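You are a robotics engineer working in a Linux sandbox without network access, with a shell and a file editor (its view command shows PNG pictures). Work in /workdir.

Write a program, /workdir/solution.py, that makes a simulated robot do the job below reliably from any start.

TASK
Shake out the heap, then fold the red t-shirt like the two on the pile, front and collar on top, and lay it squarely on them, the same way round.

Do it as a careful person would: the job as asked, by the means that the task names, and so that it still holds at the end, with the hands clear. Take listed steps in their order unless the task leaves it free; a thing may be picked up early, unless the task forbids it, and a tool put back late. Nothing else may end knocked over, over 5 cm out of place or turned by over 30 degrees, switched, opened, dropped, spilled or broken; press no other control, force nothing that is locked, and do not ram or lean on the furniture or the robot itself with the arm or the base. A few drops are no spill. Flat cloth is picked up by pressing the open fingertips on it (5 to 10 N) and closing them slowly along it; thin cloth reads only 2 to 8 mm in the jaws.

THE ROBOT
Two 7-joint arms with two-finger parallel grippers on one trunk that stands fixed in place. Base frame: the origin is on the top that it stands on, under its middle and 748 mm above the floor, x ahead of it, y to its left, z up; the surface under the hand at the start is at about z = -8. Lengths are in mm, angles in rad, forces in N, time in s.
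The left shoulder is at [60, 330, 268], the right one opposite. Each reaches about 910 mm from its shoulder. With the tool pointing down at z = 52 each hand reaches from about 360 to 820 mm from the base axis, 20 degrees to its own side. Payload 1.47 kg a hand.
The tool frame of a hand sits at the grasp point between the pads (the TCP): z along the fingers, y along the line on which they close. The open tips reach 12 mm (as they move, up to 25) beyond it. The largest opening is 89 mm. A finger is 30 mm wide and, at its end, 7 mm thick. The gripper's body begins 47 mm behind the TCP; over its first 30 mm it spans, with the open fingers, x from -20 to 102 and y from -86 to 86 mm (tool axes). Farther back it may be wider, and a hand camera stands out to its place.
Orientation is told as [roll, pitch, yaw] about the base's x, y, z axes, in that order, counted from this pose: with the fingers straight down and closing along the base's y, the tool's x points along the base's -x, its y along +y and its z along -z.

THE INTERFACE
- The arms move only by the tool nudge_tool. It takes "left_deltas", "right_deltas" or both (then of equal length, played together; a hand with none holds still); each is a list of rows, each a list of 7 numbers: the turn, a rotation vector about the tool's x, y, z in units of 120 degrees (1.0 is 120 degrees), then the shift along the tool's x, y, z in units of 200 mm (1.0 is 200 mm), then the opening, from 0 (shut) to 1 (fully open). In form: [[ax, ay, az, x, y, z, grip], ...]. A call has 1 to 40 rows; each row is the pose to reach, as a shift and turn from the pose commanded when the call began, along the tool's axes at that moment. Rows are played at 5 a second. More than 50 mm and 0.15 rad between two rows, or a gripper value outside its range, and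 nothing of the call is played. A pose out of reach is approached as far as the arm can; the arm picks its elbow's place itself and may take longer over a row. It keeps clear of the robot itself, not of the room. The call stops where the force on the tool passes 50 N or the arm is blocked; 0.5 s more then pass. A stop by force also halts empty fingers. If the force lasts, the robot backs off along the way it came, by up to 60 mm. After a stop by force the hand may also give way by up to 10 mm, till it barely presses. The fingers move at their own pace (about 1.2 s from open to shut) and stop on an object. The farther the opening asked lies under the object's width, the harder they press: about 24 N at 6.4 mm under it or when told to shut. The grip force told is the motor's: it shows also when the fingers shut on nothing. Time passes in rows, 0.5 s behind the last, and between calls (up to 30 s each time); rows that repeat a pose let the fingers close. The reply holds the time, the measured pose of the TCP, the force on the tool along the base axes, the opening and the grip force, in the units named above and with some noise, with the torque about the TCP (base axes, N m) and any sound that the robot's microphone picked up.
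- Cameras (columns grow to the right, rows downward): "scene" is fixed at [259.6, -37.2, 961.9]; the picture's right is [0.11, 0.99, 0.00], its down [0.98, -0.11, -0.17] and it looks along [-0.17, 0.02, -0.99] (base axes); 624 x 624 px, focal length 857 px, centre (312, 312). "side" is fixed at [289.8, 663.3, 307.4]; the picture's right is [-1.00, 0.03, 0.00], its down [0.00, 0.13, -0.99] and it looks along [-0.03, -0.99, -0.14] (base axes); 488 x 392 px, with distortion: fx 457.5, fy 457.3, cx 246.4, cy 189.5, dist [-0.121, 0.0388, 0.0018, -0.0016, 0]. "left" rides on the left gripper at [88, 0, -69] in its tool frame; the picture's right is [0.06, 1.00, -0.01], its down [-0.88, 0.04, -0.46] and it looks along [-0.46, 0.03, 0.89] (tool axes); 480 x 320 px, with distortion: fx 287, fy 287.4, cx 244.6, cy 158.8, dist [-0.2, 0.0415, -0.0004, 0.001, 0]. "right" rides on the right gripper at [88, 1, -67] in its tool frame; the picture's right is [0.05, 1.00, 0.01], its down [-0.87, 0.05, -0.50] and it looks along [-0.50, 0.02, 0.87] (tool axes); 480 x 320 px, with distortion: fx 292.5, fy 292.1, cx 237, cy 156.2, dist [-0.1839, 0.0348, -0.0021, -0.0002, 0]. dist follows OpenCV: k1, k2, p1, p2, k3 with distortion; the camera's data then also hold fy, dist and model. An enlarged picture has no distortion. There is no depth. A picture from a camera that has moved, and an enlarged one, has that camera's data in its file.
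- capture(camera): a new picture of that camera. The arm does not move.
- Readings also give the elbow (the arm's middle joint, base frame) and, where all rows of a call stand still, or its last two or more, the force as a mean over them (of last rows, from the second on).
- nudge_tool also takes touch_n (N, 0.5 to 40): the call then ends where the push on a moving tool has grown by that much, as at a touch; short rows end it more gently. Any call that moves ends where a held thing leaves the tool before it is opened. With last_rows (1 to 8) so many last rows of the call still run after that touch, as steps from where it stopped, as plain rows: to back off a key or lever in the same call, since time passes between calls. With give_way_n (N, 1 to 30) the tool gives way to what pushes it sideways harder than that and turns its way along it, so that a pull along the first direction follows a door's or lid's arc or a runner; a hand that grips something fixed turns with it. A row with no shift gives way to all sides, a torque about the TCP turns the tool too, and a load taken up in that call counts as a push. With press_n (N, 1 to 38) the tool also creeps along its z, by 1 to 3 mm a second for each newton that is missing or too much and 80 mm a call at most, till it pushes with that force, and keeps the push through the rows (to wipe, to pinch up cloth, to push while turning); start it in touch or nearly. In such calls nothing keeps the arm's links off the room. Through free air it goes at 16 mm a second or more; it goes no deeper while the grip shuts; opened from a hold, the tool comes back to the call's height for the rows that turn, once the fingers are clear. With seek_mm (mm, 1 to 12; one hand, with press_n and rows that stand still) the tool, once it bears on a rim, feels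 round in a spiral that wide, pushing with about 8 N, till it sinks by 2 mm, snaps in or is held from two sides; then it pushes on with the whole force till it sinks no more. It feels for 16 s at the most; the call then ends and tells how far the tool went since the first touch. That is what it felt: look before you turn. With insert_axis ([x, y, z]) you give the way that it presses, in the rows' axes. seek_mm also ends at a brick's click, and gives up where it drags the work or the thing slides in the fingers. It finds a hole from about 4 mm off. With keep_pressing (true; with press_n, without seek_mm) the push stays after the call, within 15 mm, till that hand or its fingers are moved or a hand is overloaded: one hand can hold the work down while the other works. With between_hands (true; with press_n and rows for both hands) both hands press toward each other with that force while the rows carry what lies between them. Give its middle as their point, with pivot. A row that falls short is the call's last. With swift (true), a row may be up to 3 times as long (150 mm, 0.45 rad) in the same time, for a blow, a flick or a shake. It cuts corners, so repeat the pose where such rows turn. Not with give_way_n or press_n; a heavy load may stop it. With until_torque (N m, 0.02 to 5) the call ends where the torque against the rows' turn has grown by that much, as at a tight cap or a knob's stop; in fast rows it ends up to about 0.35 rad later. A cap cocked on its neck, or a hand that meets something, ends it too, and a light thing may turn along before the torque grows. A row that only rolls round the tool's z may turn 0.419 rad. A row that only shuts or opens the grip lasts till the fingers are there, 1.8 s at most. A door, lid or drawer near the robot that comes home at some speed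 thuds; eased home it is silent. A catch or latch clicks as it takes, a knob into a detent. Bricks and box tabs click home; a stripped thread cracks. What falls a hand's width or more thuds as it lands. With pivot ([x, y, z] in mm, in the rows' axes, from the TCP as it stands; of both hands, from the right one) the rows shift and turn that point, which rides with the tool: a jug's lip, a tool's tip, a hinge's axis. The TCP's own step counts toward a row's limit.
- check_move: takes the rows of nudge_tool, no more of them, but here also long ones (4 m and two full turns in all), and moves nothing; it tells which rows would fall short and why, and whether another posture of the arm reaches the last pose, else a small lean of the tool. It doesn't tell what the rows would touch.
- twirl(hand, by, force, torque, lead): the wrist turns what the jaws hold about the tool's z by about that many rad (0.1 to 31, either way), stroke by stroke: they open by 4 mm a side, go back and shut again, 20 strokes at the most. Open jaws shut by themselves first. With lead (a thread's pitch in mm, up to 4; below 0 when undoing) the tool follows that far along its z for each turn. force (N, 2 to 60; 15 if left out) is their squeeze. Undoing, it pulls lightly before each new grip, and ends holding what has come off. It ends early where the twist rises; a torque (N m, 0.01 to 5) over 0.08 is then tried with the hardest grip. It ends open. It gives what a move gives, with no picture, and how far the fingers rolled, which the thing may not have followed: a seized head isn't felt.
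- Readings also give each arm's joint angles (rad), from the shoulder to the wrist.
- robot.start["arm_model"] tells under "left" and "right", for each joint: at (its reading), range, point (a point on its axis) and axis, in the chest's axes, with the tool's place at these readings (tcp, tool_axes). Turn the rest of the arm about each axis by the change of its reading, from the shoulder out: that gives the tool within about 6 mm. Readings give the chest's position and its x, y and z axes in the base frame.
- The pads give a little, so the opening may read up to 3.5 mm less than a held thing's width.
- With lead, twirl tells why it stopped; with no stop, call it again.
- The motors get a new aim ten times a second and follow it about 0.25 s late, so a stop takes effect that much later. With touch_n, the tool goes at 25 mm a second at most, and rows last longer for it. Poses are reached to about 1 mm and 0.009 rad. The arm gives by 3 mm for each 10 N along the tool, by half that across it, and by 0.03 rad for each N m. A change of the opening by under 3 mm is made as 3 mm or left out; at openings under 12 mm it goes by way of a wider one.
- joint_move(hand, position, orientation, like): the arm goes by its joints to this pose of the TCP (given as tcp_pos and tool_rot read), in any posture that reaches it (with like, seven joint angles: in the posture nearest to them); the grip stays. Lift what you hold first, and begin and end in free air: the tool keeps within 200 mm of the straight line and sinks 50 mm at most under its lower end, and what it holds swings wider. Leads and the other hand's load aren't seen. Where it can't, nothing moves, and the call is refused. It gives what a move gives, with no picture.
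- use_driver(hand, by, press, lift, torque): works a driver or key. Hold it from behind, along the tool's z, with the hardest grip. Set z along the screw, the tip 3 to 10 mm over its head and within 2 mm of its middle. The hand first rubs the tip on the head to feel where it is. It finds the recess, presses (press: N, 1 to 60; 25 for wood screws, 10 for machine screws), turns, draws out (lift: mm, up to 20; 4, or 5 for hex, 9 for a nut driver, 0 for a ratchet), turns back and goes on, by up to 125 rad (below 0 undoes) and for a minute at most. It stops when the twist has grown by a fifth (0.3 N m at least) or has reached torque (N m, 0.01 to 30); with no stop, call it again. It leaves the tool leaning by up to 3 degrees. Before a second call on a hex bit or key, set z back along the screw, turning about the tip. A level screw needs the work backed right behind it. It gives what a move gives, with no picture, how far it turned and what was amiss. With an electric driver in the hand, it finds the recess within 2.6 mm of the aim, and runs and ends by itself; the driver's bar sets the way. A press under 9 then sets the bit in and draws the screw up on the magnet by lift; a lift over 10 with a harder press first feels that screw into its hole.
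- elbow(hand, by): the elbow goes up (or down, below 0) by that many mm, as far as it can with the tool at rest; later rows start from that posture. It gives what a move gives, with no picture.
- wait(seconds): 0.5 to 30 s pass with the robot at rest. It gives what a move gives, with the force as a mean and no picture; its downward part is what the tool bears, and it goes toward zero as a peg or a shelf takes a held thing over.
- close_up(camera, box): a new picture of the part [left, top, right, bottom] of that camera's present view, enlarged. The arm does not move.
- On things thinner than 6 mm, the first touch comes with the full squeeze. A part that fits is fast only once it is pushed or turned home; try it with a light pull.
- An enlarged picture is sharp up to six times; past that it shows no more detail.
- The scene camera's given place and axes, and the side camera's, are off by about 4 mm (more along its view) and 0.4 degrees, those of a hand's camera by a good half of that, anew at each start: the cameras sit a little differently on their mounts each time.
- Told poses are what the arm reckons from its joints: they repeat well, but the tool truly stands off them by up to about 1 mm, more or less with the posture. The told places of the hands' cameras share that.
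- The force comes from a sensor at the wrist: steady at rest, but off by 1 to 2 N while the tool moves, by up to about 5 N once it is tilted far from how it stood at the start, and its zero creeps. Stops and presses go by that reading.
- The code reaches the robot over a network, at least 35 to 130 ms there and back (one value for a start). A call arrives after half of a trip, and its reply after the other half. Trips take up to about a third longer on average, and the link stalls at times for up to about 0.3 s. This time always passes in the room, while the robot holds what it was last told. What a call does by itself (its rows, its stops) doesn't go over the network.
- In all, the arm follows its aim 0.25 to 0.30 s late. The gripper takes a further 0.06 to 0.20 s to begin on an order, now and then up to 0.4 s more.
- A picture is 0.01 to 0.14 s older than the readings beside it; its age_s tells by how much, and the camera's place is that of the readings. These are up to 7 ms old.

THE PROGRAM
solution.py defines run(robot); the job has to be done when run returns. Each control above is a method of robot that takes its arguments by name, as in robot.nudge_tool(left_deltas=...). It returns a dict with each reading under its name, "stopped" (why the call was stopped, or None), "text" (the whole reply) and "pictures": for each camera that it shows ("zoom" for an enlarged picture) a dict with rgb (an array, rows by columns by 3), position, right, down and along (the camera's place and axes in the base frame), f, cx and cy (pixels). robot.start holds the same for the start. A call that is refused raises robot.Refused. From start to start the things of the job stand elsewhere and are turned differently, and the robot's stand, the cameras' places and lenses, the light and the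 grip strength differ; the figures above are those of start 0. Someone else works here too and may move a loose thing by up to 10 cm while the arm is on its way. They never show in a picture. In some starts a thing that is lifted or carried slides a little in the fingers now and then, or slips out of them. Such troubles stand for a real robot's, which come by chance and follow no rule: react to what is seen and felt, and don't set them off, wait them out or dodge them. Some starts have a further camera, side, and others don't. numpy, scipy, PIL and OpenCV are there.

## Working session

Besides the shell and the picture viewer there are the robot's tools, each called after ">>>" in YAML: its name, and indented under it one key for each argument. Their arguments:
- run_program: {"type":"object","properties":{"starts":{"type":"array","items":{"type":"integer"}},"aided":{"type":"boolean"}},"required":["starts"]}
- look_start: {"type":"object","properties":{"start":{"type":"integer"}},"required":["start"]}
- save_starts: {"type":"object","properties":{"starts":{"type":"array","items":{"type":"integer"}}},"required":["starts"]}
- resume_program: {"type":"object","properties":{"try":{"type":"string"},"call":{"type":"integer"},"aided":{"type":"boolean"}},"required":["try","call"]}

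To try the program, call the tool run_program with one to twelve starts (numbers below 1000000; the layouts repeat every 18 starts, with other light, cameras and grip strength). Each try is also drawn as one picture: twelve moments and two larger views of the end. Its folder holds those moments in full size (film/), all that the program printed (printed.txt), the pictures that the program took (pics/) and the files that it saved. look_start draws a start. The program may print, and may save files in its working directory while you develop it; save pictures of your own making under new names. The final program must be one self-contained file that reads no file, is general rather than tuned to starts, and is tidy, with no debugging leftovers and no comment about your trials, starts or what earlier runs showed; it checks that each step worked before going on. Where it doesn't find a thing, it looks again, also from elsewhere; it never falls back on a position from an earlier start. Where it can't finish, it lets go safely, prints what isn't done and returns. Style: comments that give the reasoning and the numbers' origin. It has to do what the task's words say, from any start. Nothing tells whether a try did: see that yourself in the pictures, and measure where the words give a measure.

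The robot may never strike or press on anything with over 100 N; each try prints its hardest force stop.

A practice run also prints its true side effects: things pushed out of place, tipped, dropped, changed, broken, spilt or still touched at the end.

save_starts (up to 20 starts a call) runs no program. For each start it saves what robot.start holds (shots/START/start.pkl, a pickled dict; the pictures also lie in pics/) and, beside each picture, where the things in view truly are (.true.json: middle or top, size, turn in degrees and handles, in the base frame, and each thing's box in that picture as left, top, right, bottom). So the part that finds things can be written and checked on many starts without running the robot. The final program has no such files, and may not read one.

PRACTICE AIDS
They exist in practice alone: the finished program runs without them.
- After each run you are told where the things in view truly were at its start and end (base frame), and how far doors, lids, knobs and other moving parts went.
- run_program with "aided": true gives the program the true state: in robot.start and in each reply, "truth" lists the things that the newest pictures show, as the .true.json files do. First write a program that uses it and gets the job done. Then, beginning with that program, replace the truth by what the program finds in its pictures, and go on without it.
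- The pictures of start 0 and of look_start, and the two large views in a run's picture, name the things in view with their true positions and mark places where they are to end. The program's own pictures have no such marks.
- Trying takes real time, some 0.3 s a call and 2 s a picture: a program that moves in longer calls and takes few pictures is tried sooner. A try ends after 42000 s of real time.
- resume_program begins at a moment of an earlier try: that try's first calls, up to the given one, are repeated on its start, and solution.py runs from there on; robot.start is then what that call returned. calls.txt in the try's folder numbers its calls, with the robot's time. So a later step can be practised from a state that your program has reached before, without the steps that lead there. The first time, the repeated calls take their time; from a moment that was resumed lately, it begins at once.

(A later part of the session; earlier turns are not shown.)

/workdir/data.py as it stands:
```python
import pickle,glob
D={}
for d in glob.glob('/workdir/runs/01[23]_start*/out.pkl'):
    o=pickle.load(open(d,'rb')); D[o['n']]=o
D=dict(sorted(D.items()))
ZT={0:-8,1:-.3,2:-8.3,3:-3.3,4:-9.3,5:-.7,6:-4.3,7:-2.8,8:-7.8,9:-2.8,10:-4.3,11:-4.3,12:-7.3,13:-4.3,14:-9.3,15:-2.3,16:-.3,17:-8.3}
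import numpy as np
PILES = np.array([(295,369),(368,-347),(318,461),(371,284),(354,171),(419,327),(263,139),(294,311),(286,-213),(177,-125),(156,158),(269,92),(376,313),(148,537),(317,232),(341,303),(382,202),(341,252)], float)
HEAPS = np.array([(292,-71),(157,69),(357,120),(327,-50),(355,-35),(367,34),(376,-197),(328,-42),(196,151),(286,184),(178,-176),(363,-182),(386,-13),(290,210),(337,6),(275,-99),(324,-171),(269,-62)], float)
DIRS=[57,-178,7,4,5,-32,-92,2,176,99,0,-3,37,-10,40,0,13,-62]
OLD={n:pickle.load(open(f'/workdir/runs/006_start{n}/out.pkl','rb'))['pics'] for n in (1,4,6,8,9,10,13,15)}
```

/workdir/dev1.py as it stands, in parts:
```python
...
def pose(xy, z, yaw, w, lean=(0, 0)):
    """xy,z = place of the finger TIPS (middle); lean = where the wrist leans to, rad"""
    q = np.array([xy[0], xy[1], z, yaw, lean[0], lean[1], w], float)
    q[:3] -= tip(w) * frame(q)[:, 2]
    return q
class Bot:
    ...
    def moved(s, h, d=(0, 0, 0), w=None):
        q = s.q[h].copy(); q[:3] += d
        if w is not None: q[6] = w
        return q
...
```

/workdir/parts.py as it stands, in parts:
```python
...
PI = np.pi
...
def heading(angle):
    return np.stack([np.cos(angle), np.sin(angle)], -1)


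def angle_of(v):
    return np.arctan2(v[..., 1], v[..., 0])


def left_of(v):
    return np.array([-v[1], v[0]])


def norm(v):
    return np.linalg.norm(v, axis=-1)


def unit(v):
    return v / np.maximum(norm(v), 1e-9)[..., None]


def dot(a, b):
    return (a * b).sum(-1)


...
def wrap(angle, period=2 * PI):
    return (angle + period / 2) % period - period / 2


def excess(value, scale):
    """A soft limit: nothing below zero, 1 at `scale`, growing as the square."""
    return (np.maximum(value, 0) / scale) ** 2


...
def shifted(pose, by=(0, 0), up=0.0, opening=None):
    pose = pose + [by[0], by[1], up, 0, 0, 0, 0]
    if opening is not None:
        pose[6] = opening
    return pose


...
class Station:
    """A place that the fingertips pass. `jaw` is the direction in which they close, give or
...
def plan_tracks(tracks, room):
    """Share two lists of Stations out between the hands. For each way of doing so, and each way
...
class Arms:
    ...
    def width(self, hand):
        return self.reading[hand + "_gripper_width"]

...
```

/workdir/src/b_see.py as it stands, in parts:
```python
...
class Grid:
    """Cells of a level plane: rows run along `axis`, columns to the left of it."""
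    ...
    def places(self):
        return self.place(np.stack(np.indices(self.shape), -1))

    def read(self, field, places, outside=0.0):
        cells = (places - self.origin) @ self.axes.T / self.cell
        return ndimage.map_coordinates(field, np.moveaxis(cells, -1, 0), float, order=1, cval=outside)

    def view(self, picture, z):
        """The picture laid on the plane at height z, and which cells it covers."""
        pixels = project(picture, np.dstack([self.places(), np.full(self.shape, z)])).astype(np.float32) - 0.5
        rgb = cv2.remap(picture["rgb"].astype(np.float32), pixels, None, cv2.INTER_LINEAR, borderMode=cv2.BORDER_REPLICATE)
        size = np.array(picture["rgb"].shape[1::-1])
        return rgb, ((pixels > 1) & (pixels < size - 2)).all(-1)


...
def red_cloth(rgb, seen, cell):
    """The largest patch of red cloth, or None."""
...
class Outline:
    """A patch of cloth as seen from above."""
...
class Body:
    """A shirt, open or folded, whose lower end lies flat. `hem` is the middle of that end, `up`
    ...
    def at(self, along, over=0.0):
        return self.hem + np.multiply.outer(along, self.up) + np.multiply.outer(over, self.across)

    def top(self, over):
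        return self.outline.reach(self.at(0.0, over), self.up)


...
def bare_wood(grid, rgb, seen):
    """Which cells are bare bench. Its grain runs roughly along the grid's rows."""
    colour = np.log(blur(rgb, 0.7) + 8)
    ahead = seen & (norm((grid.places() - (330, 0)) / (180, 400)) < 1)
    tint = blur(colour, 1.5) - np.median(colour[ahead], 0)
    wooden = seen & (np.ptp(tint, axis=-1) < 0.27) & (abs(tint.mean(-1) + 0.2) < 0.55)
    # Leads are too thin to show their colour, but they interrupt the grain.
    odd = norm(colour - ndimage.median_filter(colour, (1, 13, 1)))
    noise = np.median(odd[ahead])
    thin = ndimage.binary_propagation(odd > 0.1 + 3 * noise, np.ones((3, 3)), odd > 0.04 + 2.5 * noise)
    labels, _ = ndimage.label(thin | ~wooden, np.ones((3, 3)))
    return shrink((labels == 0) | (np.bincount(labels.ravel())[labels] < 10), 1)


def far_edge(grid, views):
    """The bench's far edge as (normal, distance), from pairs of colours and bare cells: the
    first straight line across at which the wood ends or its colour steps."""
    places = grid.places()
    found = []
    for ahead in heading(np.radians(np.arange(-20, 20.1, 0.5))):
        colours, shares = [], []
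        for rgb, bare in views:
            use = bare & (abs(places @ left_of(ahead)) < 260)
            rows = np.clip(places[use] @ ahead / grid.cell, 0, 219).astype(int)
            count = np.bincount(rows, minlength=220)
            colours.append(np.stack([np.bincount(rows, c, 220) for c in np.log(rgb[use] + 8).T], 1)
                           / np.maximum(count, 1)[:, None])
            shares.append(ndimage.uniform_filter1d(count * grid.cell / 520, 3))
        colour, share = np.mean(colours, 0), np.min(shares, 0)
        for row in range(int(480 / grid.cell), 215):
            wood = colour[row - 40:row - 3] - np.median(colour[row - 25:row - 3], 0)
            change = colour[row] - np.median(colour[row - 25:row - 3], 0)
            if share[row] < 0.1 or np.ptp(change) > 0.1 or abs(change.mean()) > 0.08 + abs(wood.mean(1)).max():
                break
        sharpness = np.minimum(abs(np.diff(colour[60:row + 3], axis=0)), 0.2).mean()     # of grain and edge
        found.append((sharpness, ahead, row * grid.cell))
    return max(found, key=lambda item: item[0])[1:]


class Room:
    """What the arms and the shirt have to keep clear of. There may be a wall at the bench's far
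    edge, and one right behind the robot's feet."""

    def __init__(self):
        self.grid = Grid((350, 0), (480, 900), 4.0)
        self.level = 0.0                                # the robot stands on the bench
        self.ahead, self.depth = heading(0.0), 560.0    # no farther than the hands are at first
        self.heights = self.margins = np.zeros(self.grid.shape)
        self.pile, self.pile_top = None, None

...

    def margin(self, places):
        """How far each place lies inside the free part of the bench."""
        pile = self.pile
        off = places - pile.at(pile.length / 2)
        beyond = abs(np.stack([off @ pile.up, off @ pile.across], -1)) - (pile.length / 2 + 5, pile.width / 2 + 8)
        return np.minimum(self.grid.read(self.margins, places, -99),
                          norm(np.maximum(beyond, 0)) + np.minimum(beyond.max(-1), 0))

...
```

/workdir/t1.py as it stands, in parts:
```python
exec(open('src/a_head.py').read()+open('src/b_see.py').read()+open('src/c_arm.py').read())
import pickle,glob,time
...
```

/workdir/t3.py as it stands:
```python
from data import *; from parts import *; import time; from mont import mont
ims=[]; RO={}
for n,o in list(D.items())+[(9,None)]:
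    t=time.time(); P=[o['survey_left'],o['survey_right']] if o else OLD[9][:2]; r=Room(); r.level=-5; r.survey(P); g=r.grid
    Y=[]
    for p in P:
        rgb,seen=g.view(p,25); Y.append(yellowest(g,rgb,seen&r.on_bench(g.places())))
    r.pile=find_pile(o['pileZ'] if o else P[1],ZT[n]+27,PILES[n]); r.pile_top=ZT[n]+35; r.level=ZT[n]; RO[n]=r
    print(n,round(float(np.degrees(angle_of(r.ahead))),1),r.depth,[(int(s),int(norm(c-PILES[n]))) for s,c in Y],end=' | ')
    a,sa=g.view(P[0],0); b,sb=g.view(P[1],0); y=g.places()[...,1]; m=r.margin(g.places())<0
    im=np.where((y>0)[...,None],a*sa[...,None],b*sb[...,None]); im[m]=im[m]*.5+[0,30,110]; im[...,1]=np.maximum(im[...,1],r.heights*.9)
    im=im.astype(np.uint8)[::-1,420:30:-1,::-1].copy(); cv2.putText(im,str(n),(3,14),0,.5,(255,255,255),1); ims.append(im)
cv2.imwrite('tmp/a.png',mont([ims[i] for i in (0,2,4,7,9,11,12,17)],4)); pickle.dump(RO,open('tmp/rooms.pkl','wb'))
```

View /workdir/tmp/a.png

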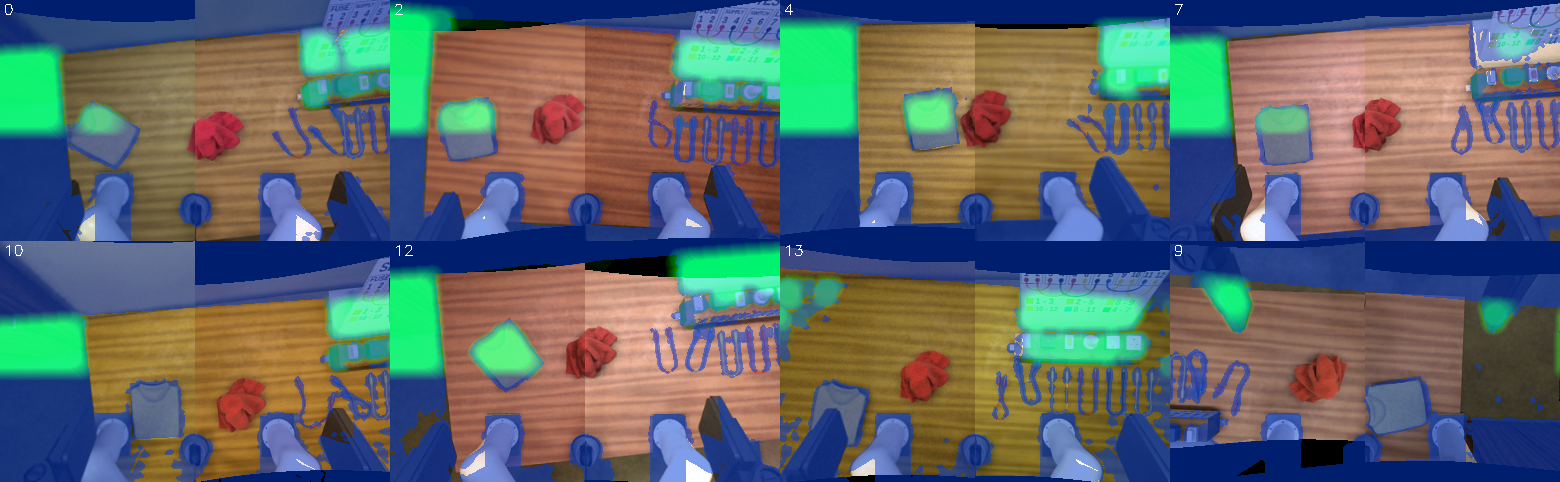

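```bash
cd /workdir && python3 - <<'E'
s=open('src/b_see.py').read()
a=s.index('def far_edge'); b=s.index('class Room')
s=s[:a]+'''def far_edge(grid, views):
    """The bench's far edge as (normal, distance), from pairs of colours and bare cells: the
    first straight line across at which the wood ends or its colour steps."""
    def lines(ahead):
        strip = Grid(580 * ahead, (280, 260), 4.0, ahead).places()
        colours = [[grid.read(np.log(rgb[..., k] + 8), strip) for k in range(3)] for rgb, _ in views]
        return strip[:, 0] @ ahead, np.array(colours), np.array([[grid.read(1.0 * bare, strip)] for _, bare in views])

    ahead = max(heading(np.radians(np.arange(-20, 20.1, 0.5))),
                key=lambda way: (np.diff(lines(way)[1].mean(-1)[..., 48:118]) ** 2).sum())
    depths, colours, bare = lines(ahead)
    colour = ((colours * bare).sum(-1) / (bare.sum(-1) + 1e-6)).mean(0).T
    share = bare.mean(-1).min((0, 1))
    for row in np.flatnonzero(depths > 480):
        usual = np.median(colour[row - 25:row - 3], 0)
        grain, change = abs((colour[row - 40:row - 3] - usual).mean(1)).max(), colour[row] - usual
        if share[row] < 0.5 * share[row - 5] or np.ptp(change) > 0.1 or abs(change.mean()) > 0.08 + grain:
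            break
    return ahead, depths[row]


'''+s[b:]
s=s.replace("    wooden = seen & (np.ptp(tint, axis=-1) < 0.27) & (abs(tint.mean(-1) + 0.2) < 0.55)\n",
"""    shade = np.maximum(-tint.mean(-1), 0)       # dark corners of a picture are also greyer
    wooden = seen & (np.ptp(tint, axis=-1) < 0.27 + 0.2 * shade) & (shade < 0.8) & (tint.mean(-1) < 0.35)
""")
s=s.replace("Grid((350, 0), (480, 900), 4.0)","Grid((390, 0), (520, 900), 4.0)")
s=s.replace('''    def margin(self, places):''','''    def set_pile(self, pile, top):
        self.pile, self.pile_top = pile, top
        self.heights = self.heights * (norm(self.grid.places() - pile.outline.middle) > 300)

    def margin(self, places):''')
open('src/b_see.py','w').write(s)
E
cat > src/d_plan.py <<'E'
# ---------------------------------------------------------------- planning the handling
# Limp cloth stays flat only between two hands, so every step is a pair of Grips and a pair of
# tracks: pinch, carry, let go.

class Grip:
    """A pinch across an edge: one fingertip lands `gap` outside it, the other `bite` inside.
    The outer one does the travelling, so the cloth farther in stays where it is."""

    def __init__(self, edge, out, bite, gap):
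        self.out, self.jaw, self.opening = out, angle_of(out), bite + gap
        self.middle = edge + out * (gap - bite) / 2
        self.held = edge - out * (bite - 3)

    def press(self, z):
        return Station(self.middle, z, self.jaw, self.opening, pressing=True)


def edge_grip(outline, inside, out, bite, gap=8.0):
    """The Grip on the edge that lies along `out` from a place, be that edge ragged or aslant."""
    reach = outline.reach(inside + np.outer([-10, 0, 10], left_of(out)), out)
    spread = min(reach.max() - reach[1], 12)
    return Grip(inside + (reach[1] + spread) * out, out, bite + spread, gap)


def end_grips(body, overs, bite, gap=8.0):
    return [edge_grip(body.outline, body.at(60.0, over), -body.up, bite, gap) for over in overs]


def hem_grips(body):
    return end_grips(body, np.array([1, -1]) * (body.width / 2 - 17), 24)


def corner_pairs(outline, tried):
    """Pairs of Grips on the tips of a heap, most promising first. Tips that are sharp and far
    apart are likely to be the shirt's own corners; those just tried did not open it."""
    hull = cv2.convexHull(outline.edge.astype(np.float32))
    cloth = outline.grid.place(np.argwhere(outline.mask))
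    tips = []
    for tip in cv2.approxPolyDP(hull, 4, True)[:, 0].astype(float):
        near = cloth[norm(cloth - tip) < 35]
        bluntness = len(near) * outline.grid.cell ** 2 / (PI * 35 ** 2)     # 0.25 at a square corner
        again = any(norm(tip - place) < 70 for place in tried)
        tips.append((tip, Grip(tip, unit(tip - near.mean(0)), 42, 0), 200 * max(bluntness, 0.25) + 120 * again))
    pairs = sorted(itertools.combinations(tips, 2), key=lambda p: p[0][2] + p[1][2] - norm(p[0][0] - p[1][0]))
    return [[a[1], b[1]] for a, b in pairs if norm(a[0] - b[0]) > 150]


LETTING_GO = 3      # the number of Stations that end every track


def letting_go(xy, z, jaw, way, lean, opening=40.0, sweep=40.0):
    """The pinched edge stands up between the fingers. They open while moving on along `way`, so
    that the trailing one strokes it flat, and rise only when they are past it."""
    return [Station(xy, z, jaw, 0, lean * way), Station(xy + sweep * way, z + 2, jaw, opening, lean * way),
            Station(xy + 1.25 * sweep * way, z + 55, jaw, opening, lean * way)]


def turning(places, heights, jaw, turn):
    """Stations on which two held points, given at its start and end, make a level turn as one."""
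    start, end = np.array(places)
    half = (start[0] - start[1]) / 2
    shares = np.linspace(0, 1, 2 + int(abs(turn) / 0.7))
    return [[Station((1 - k) * start.mean(0) + k * end.mean(0) + side * norm(half) * heading(angle_of(half) + k * turn),
                     np.interp(k, [0, 1], heights), jaw[index] + k * turn) for k in shares]
            for index, side in enumerate((1, -1))]


def fold_tracks(grips, targets, way, z, thickness):
    """Turn an edge over. The arc is 3/4 as high as a half circle, which leaves the flap slack,
    so that it does not drag the rest; the hands tip over with it."""
    tracks = []
    for grip, target in zip(grips, targets):
        travel = target - grip.held
        arc = [Station(grip.held + travel * (1 - np.cos(a)) / 2, z + thickness * a / PI + 0.375 * norm(travel) * np.sin(a),
                       grip.jaw, lean=0.5 * way * a / PI) for a in np.linspace(0, PI, 6)[1:-1]]
        tracks.append([grip.press(z), *arc, *letting_go(target, z + thickness, grip.jaw, way, 0.5)])
    return tracks


def side_fold(body, side, line, room):
    """Fold one side in, sleeve and all, about the line that lies `line` off the middle. The
    turn of the cloth takes up 6 mm of the flap and adds 4 mm to the width."""
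    out = side * body.across
    shoulder = np.clip(body.top(side * (body.width / 2 + 19)) - 14, 0.76 * body.length, 0.86 * body.length)
    grips = [edge_grip(body.outline, body.at(shoulder), out, 32),
             edge_grip(body.outline, body.corners[side] + 19 * body.up - 50 * out, out, 24)]
    targets = [g.held - out * (2 * (dot(g.held - body.hem, out) - (line - 4)) - 6) for g in grips]
    return grips, fold_tracks(grips, targets, -out, room.level, 8)


def hem_fold(body, room):
    """Fold the strip's hem up to just under its shoulders, so that it ends as long as the pile.
    The turn of this thicker pack adds 8 mm to the length."""
    shoulders = body.top(np.array([0.42, -0.42]) * body.width).mean()
    line = min(body.length - room.pile.length + 8, shoulders / 2)
    grips = end_grips(body, np.array([1, -1]) * (body.width / 2 - 23), 28)
    targets = [g.held + body.up * (2 * (line - dot(g.held - body.hem, body.up)) - 16) for g in grips]
    return grips, fold_tracks(grips, targets, body.up, room.level + 2, 18)


def lay_tracks(grips, span, length, hang, tail, way, turn, room):
    """Lift the shirt clear by two Grips, turn it and lay it down along `way`, its lowest part
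    at `tail`. The hands sink as fast as they advance, so that the cloth is neither dragged nor
    slack. `hang` is how far it is expected to hang, `length` how far it might."""
    held = np.array([g.held for g in grips])
    half = np.outer([1, -1], heading(angle_of(held[0] - held[1]) + turn)) * span / 2
    start = tail - (25 + 0.4 * (length - hang)) * way
    # Rise over the cloth, not over its edge, lest it be swept across the bench.
    inward = -np.mean([g.out for g in grips], 0) * hang / 2
    aloft = (held.mean(0) + inward + tail + way * hang / 2) / 2 + np.outer([1, -1], unit(held[0] - held[1])) * span / 2
    flipped = dot(heading(angle_of(inward) + turn), way) > 0 and hang == length
    z = room.level
    tracks = turning([aloft, start + half], [z + length + 40, z + length + 22], [g.jaw for g in grips], turn)
    for grip, track, off in zip(grips, tracks, half):
        jaw = grip.jaw + turn
        track[:0] = [grip.press(z), Station(grip.held + 0.25 * inward, z + 0.3 * length, grip.jaw)]
        track += [Station(tail + off + 10 * way, z + hang, jaw), Station(tail + off + 45 * way, z + hang - 25, jaw),
                  Station(tail + off + (hang - 15) * way, z + 24, jaw),
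                  *letting_go(tail + off + (hang + 3) * way, z + 6, jaw, way, 0.4 * flipped, sweep=36)]
    return tracks


def stacking_tracks(room, jaw, overs, cut, shift, sweep):
    """Lay the packet, which hangs from its fold with the collar down, on the pile from the
    collar's end. Where there is no room for that, the start is `cut` short or the whole is
    shifted. The fold comes to lie 46 mm beyond the place where the fingers let go of it."""
    pile, z = room.pile, room.pile_top
    hang, end = pile.length - 28, 46 + shift
    tracks = []
    for over in overs:
        path = [(hang + 12, hang + 45), (hang - 6, hang + 5), (hang - 55, hang - 30), (18, 32)]
        tracks.append([Station(pile.at(end + min(along, hang + 12 - cut * (1 + 0.15 * k)), over), z + up, jaw)
                       for k, (along, up) in enumerate(path)]
                      + letting_go(pile.at(end, over), z + 12, jaw, -pile.up, 0.5, 44, sweep))
    return tracks


def best_cost(tracks, room):
    return next(plan_tracks(tracks, room))[0]


def cheapest(options, cost_of, most=150):
    """Of (handicap, option) pairs, the (total, option) with the least handicap plus cost."""
    best = (np.inf, None)
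    for handicap, option in sorted(options, key=lambda item: item[0])[:most]:
        if handicap < best[0]:
            best = min(best, (handicap + cost_of(option, best[0] - handicap), option), key=lambda item: item[0])
    return best


def plan_stacking(room):
    """The least compromise with which both arms can lay a packet on the pile."""
    wide = room.pile.width / 2 - 19
    options = [((a + b) / 4 + excess(cut, 8) + abs(shift) + (50 - sweep) / 3, ((wide - a, b - wide), cut, shift, sweep))
               for a, b, cut, shift, sweep in itertools.product(
                   (0, 22), (0, 22), (0, 18, 36), (0, 10, -10, 18), (50, 36, 22))]
    return cheapest(options, lambda o, _: best_cost(stacking_tracks(room, angle_of(room.pile.up), *o), room))


def carry(packet, stacking, room):
    """Lift the face-down packet by its fold and lay it down the other way, which turns it over."""
    overs = np.array(stacking[0])
    grips = end_grips(packet, -overs, 35, 12)
    held, jaw = np.array([g.held for g in grips]), grips[0].jaw
    turn = wrap(angle_of(room.pile.up) - jaw)
    ends = stacking_tracks(room, jaw + turn, *stacking)
    start, z = [track[0].pose[:2] for track in ends], ends[0][0].pose[2]
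    hang = packet.length - 28
    middles = turning([held + 0.55 * hang * packet.up, start], [z, z], [jaw, jaw], turn)
    return grips, [[g.press(room.level + 5), Station(g.held + 0.12 * hang * packet.up, room.level + 0.3 * hang, jaw),
                    *middle[:-1], *end] for g, middle, end in zip(grips, middles, ends)]


# Half a flat t-shirt with drooping sleeves, in its lengths and half widths.
SHIRT_SHAPE = np.array([[0, 0], [0, 1], [0.2, 1], [0.4, 1], [0.62, 1], [0.68, 1.33], [0.8, 1.2], [0.9, 0.88],
                        [0.95, 0.56], [1, 0.3], [1, 0]])
OBLONG = np.array([[0, 1], [1, 1]])


def figure(shape, hem, up, width, length):
    both = np.vstack([shape, shape[::-1] * [1, -1]]) * [length, width / 2]
    return np.asarray(hem)[..., None, :] + both @ np.array([up, left_of(up)])


def folding_cost(hem, up, width, length, stacking, room, most=np.inf):
    """What it costs the arms to fold and stack a shirt that lies so; no more than it takes to
    see that this is over `most` is worked out."""
    def sketch(shape, wide, long):
        grid = Grid(hem + up * length / 2, 300, 3.0, up)
        cells = (figure(shape, hem, up, wide, long) - grid.origin) @ grid.axes.T / grid.cell
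        mask = cv2.fillPoly(np.zeros(grid.shape, np.uint8), [cells[:, ::-1].round().astype(np.int32)], 1)
        return Body(Outline(grid, mask > 0), hem, up, wide)

    pile, flat, total = room.pile, sketch(SHIRT_SHAPE, width, length), 0.0
    for step in (lambda: carry(sketch(OBLONG, pile.width, pile.length).moved(length - pile.length), stacking, room),
                 lambda: side_fold(flat, 1, pile.width / 2, room),
                 lambda: side_fold(flat, -1, pile.width / 2, room),
                 lambda: hem_fold(sketch(OBLONG, pile.width, length), room)):
        if total < most:
            total += best_cost(step()[1], room)
    return total


def free_places(shape, width, length, room, handicap):
    """Ways (handicap, (hem, up)) to lay a figure on the bench. It should keep 25 mm from all
    else, for the fingertips; of places within 40 mm of each other only the best is kept."""
    middles = Grid((350, 0), (140, 340), 10.0).places().reshape(-1, 2)
    options = []
    for up in heading(np.radians(np.arange(0, 360, 10))):
        hems = middles - up * length / 2
        margins = room.margin(figure(shape, hems, up, width, length))
        costs = excess(30 - margins, 7).sum(1) + norm((middles - (360, 0)) / (70, 200)) ** 2 + handicap(up)
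        for _ in range(8):
            best = costs.argmin()
            options.append((costs[best], (hems[best], up)))
            costs[norm(hems - hems[best]) < 25] = np.inf
    return options


def plan_opening(grips, width, length, room):
    """Where to lay a shirt that is held by two tips. Tips are mostly the sleeves' ends: these
    are 1.3 widths apart, and the hem hangs 2/3 of a length below them. The collar should point
    against the pile's, since the last lay turns the shirt over."""
    span, hang = 1.3 * width, 0.66 * length

    def tracks(place):
        turn = wrap(angle_of(left_of(place[1])) - angle_of(grips[0].held - grips[1].held), PI)
        return lay_tracks(grips, span, 0.95 * length, hang, *place, turn, room)

    shape = np.array([[0, 0], [0, 1], [0.35, 1], [0.7, 1.1], [1.05, 1.35], [1.05, 0.7], [1.05, 0]])
    options = free_places(shape, width, hang, room, lambda up: 8 + 8 * dot(up, room.pile.up) + 20 * up[1] ** 2)
    cost, place = cheapest(options, lambda place, _: best_cost(tracks(place), room), 60)
    return cost, tracks(place)


def plan_spreading(grips, flip, width, length, stacking, room):
    """Where to lay a shirt that is held by its hem, so that it can be folded there. If that is
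    out of the question, it is at least turned towards where it can be."""
    hang = length - 20

    def tracks(hem, up):
        turn = wrap(angle_of(up if flip else -up) - grips[0].jaw)
        return lay_tracks(grips, norm(grips[0].held - grips[1].held) + 3, hang, hang, hem + (length + 5) * up, -up, turn, room)

    def cost_of(place, most):
        cost = best_cost(tracks(*place), room)
        detour = 1500 + 300 * dot(place[1], room.pile.up)
        return cost + min(detour, folding_cost(*place, width, length, stacking, room, min(detour, most - cost)))

    options = free_places(SHIRT_SHAPE, width, length, room, lambda up: 8 + 8 * dot(up, room.pile.up) + 10 * up[1] ** 2
                          + 20 * excess(dot(up if flip else -up, -grips[0].out) + 0.3, 0.5))
    cost, place = cheapest(options, cost_of, 90)
    return cost, place, tracks(*place)


E
python3 - <<'E'
s=open('/workdir/src/d_plan.py').read()
s=s.replace("def sketch(shape, wide, long):","def sketch(shape, wide, long):\n        end = hem + (length - long) * up").replace("figure(shape, hem, up, wide, long) -","figure(shape, end, up, wide, long) -").replace("mask > 0), hem, up, wide)","mask > 0), end, up, wide)").replace(".moved(length - pile.length)","")
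open('/workdir/src/d_plan.py','w').write(s)
E
cat src/[a-d]_*.py > parts.py; sed -i 's/r.pile=find_pile(\(.*\),PILES\[n\]); r.pile_top=ZT\[n\]+35/r.set_pile(find_pile(\1,PILES[n]),ZT[n]+35)/' t3.py; python3 t3.py | sed 's/\[[^]]*\]//g'; cat > t4.py <<'E'
from data import *; from parts import *; import time,sys
from multiprocessing import Pool
np.set_printoptions(precision=0,suppress=True,linewidth=200)
RO=pickle.load(open('tmp/rooms.pkl','rb'))
def f(n):
    t=time.time(); r=RO[n]; c,st=plan_stacking(r); s=f'{n} stack {c:.0f} {np.array(st[0])} {st[1:]} {time.time()-t:.0f}s'
    p=D[n]['heapZ'] if n in D else OLD[9][0]; g=Grid(HEAPS[n],330); o=Outline(g,red_cloth(*g.view(p,ZT[n]+4),1.)); G=corner_pairs(o,[])[0]
    c,tr=plan_opening(G,320,430,r); a,b=[np.mean([t[k].pose[:2] for t in tr],0) for k in (-6,-3)]; up=unit(b-a)
    s+=f' | tips {norm(G[0].middle-G[1].middle):.0f} open {c:.0f} {a} {np.degrees(angle_of(up)):.0f} {time.time()-t:.0f}s'
    G=[Grip(a-10*up+k*143*left_of(up),-up,24,8) for k in (1,-1)]
    c,pl,tr=plan_spreading(G,False,320,430,st,r)
    s+=f' | spread {c:.0f} (lay {best_cost(tr,r):.0f} fold {folding_cost(*pl,320,430,st,r):.0f} margin {r.margin(figure(SHIRT_SHAPE,*pl,320,430)).min():.0f}) {pl[0]} {np.degrees(angle_of(pl[1])):.0f} {time.time()-t:.0f}s'
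    print(s,flush=True)
if __name__=='__main__': Pool(2).map(f,[int(a) for a in sys.argv[1:]] or range(18),1)
E
echo; OMP_NUM_THREADS=1 OPENBLAS_NUM_THREADS=1 python3 t4.py
```

```text
0 6.0 663.9999999999999  | 1 1.0 616.0  | 2 -3.0 727.9999999999999  | 3 1.5 740.0  | 4 1.0 724.0000000000001  | 5 -6.0 727.9999999999999  | 6 -6.0 751.9999999999999  | 7 4.5 715.9999999999999  | 8 0.5 584.0  | 10 6.5 567.9999999999999  | 11 -2.0 720.0  | 12 4.5 751.9999999999999  | 13 -1.0 668.0  | 14 -7.0 708.0  | 15 1.5 652.0  | 16 2.0 696.0  | 17 4.5 663.9999999999999  | 9 -2.5 624.0000000000001  | 
1 stack 8 [ 70. -70.] (0, 0, 50) 1s | tips 206 open 12 [198.  10.] 0 9s | spread 70 (lay 10 fold 50 margin 58) [182. 205.] -50 36s
0 stack 35 [ 70. -70.] (0, 0, 50) 11s | tips 210 open 12 [490. -37.] -170 19s | spread 76 (lay 7 fold 64 margin 38) [525. 138.] -140 62s
2 stack 22 [ 70. -70.] (0, 0, 50) 3s | tips 207 open 8 [490.  37.] 170 11s | spread 49 (lay 1 fold 41 margin 30) [ 545. -118.] 140 52s
3 stack 15 [ 69. -69.] (0, 0, 50) 2s | tips 209 open 6 [490. -67.] -170 6s | spread 47 (lay 1 fold 45 margin 29) [ 602. -107.] 170 45s
4 stack 14 [ 70. -70.] (0, 0, 50) 1s | tips 209 open 6 [ 520. -137.] -170 4s | spread 55 (lay 3 fold 51 margin 29) [582. 187.] -170 38s
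5 stack 7 [ 70. -70.] (0, 0, 50) 0s | tips 208 open 7 [484. -45.] 160 5s | spread 34 (lay 1 fold 29 margin 30) [ 525. -178.] 140 39s
6 stack 14 [ 69. -69.] (0, 0, 50) 1s | tips 208 open 9 [ 210. -213.] 10 3s | spread 87 (lay 17 fold 63 margin 31) [ 198. -197.] 10 32s
8 stack 13 [ 48. -70.] (0, 0, 50) 1s | tips 208 open 21 [146. 215.] -20 7s | spread 207 (lay 112 fold 82 margin 20) [162.  35.] 50 27s
7 stack 27 [ 69. -69.] (0, 0, 36) 4s | tips 210 open 6 [520. -17.] -170 9s | spread 53 (lay 1 fold 46 margin 36) [ 525. -178.] 140 44s
9 stack 33 [ 70. -70.] (0, 0, 22) 8s | tips 207 open 12 [200. 243.] -10 14s | spread 114 (lay 17 fold 77 margin 31) [192.  35.] 50 38s
10 stack 61 [ 47. -69.] (0, 0, 36) 12s | tips 211 open 14 [ 462. -280.] 180 17s | spread 299 (lay 33 fold 249 margin 6) [512. -46.] -160 42s
11 stack 23 [ 70. -70.] (0, 0, 50) 4s | tips 208 open 10 [ 520. -227.] -170 8s | spread 74 (lay 1 fold 72 margin 25) [532. 117.] -170 33s
12 stack 15 [ 70. -70.] (0, 0, 50) 2s | tips 208 open 7 [510. -47.] -170 5s | spread 43 (lay 3 fold 37 margin 31) [606.  98.] -150 35s
13 stack 547 [ 69. -47.] (0, 18, 22) 7s | tips 207 open 14 [522. 160.] 180 13s | spread 567 (lay 7 fold 557 margin 34) [546.   3.] 150 39s
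14 stack 13 [ 69. -69.] (0, 0, 50) 1s | tips 207 open 10 [530. -97.] -170 5s | spread 60 (lay 6 fold 50 margin 29) [575.  68.] -140 32s
16 stack 12 [ 71. -71.] (0, 0, 50) 1s | tips 208 open 6 [520. -97.] -170 5s | spread 58 (lay 2 fold 55 margin 33) [572. -63.] -170 35s
15 stack 16 [ 70. -70.] (0, 0, 50) 2s | tips 208 open 10 [490. -67.] -170 8s | spread 50 (lay 2 fold 39 margin 32) [ 468. -215.] 130 41s
17 stack 13 [ 69. -69.] (0, 0, 50) 1s | tips 211 open 14 [ 220. -123.] 10 7s | spread 79 (lay 12 fold 56 margin 29) [ 353. -332.] 80 29s
```

```bash
cd /workdir && ls && wc -l src/* && cat src/a_head.py
```

```text
an1.py
data.py
dev1.py
devlog.py
e1.py
e2.py
e3.py
e4.py
e5.py
e6.py
e7.py
fake.py
fk.py
geo.py
lib0.py
mk.sh
mont.py
parts.py
pics
runs
shots
show.py
solution.py
src
start0
t1.py
t2.py
t3.py
t4.py
tmp
   75 src/a_head.py
  345 src/b_see.py
  342 src/c_arm.py
  256 src/d_plan.py
 1018 total
"""Shake out a heaped red t-shirt, fold it like those on the pile and lay it on them.

Lengths are in mm and angles in rad, in the base frame.
"""
import itertools

import cv2
import numpy as np
from scipy import ndimage
from scipy.spatial.transform import Rotation

PI = np.pi
HANDS = ("left", "right")
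SIDE = {"left": 1, "right": -1}
OTHER = {"left": "right", "right": "left"}
SHOULDER = {h: np.array([60.0, 330.0 * SIDE[h], 268.0]) for h in HANDS}
FULL_OPEN = 88.8


class Setback(Exception):
    """A step did not work; the shirt has to be looked at anew."""


class Impossible(Exception):
    """The job cannot go on."""


# ---------------------------------------------------------------- plane geometry

def heading(angle):
    return np.stack([np.cos(angle), np.sin(angle)], -1)


def angle_of(v):
    return np.arctan2(v[..., 1], v[..., 0])


def left_of(v):
    return np.array([-v[1], v[0]])


def norm(v):
    return np.linalg.norm(v, axis=-1)


def unit(v):
    return v / np.maximum(norm(v), 1e-9)[..., None]


def dot(a, b):
    return (a * b).sum(-1)


def distances(a, b):
    """From each of the points a to each of the points b."""
    pa, pb = a.reshape(-1, a.shape[-1]), b.reshape(-1, b.shape[-1])
    squares = dot(pa, pa)[:, None] + dot(pb, pb) - 2 * pa @ pb.T
    return np.sqrt(np.maximum(squares, 0)).reshape(a.shape[:-1] + b.shape[:-1])


def wrap(angle, period=2 * PI):
    return (angle + period / 2) % period - period / 2


def excess(value, scale):
    """A soft limit: nothing below zero, 1 at `scale`, growing as the square."""
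    return (np.maximum(value, 0) / scale) ** 2


def limit(beyond, warning):
    """The cost of going `beyond` a limit: it sets in `warning` before it, is 3 at the limit and
    soars past it."""
    return 3 * excess(beyond + warning, warning) + excess(beyond, warning / 20)
```

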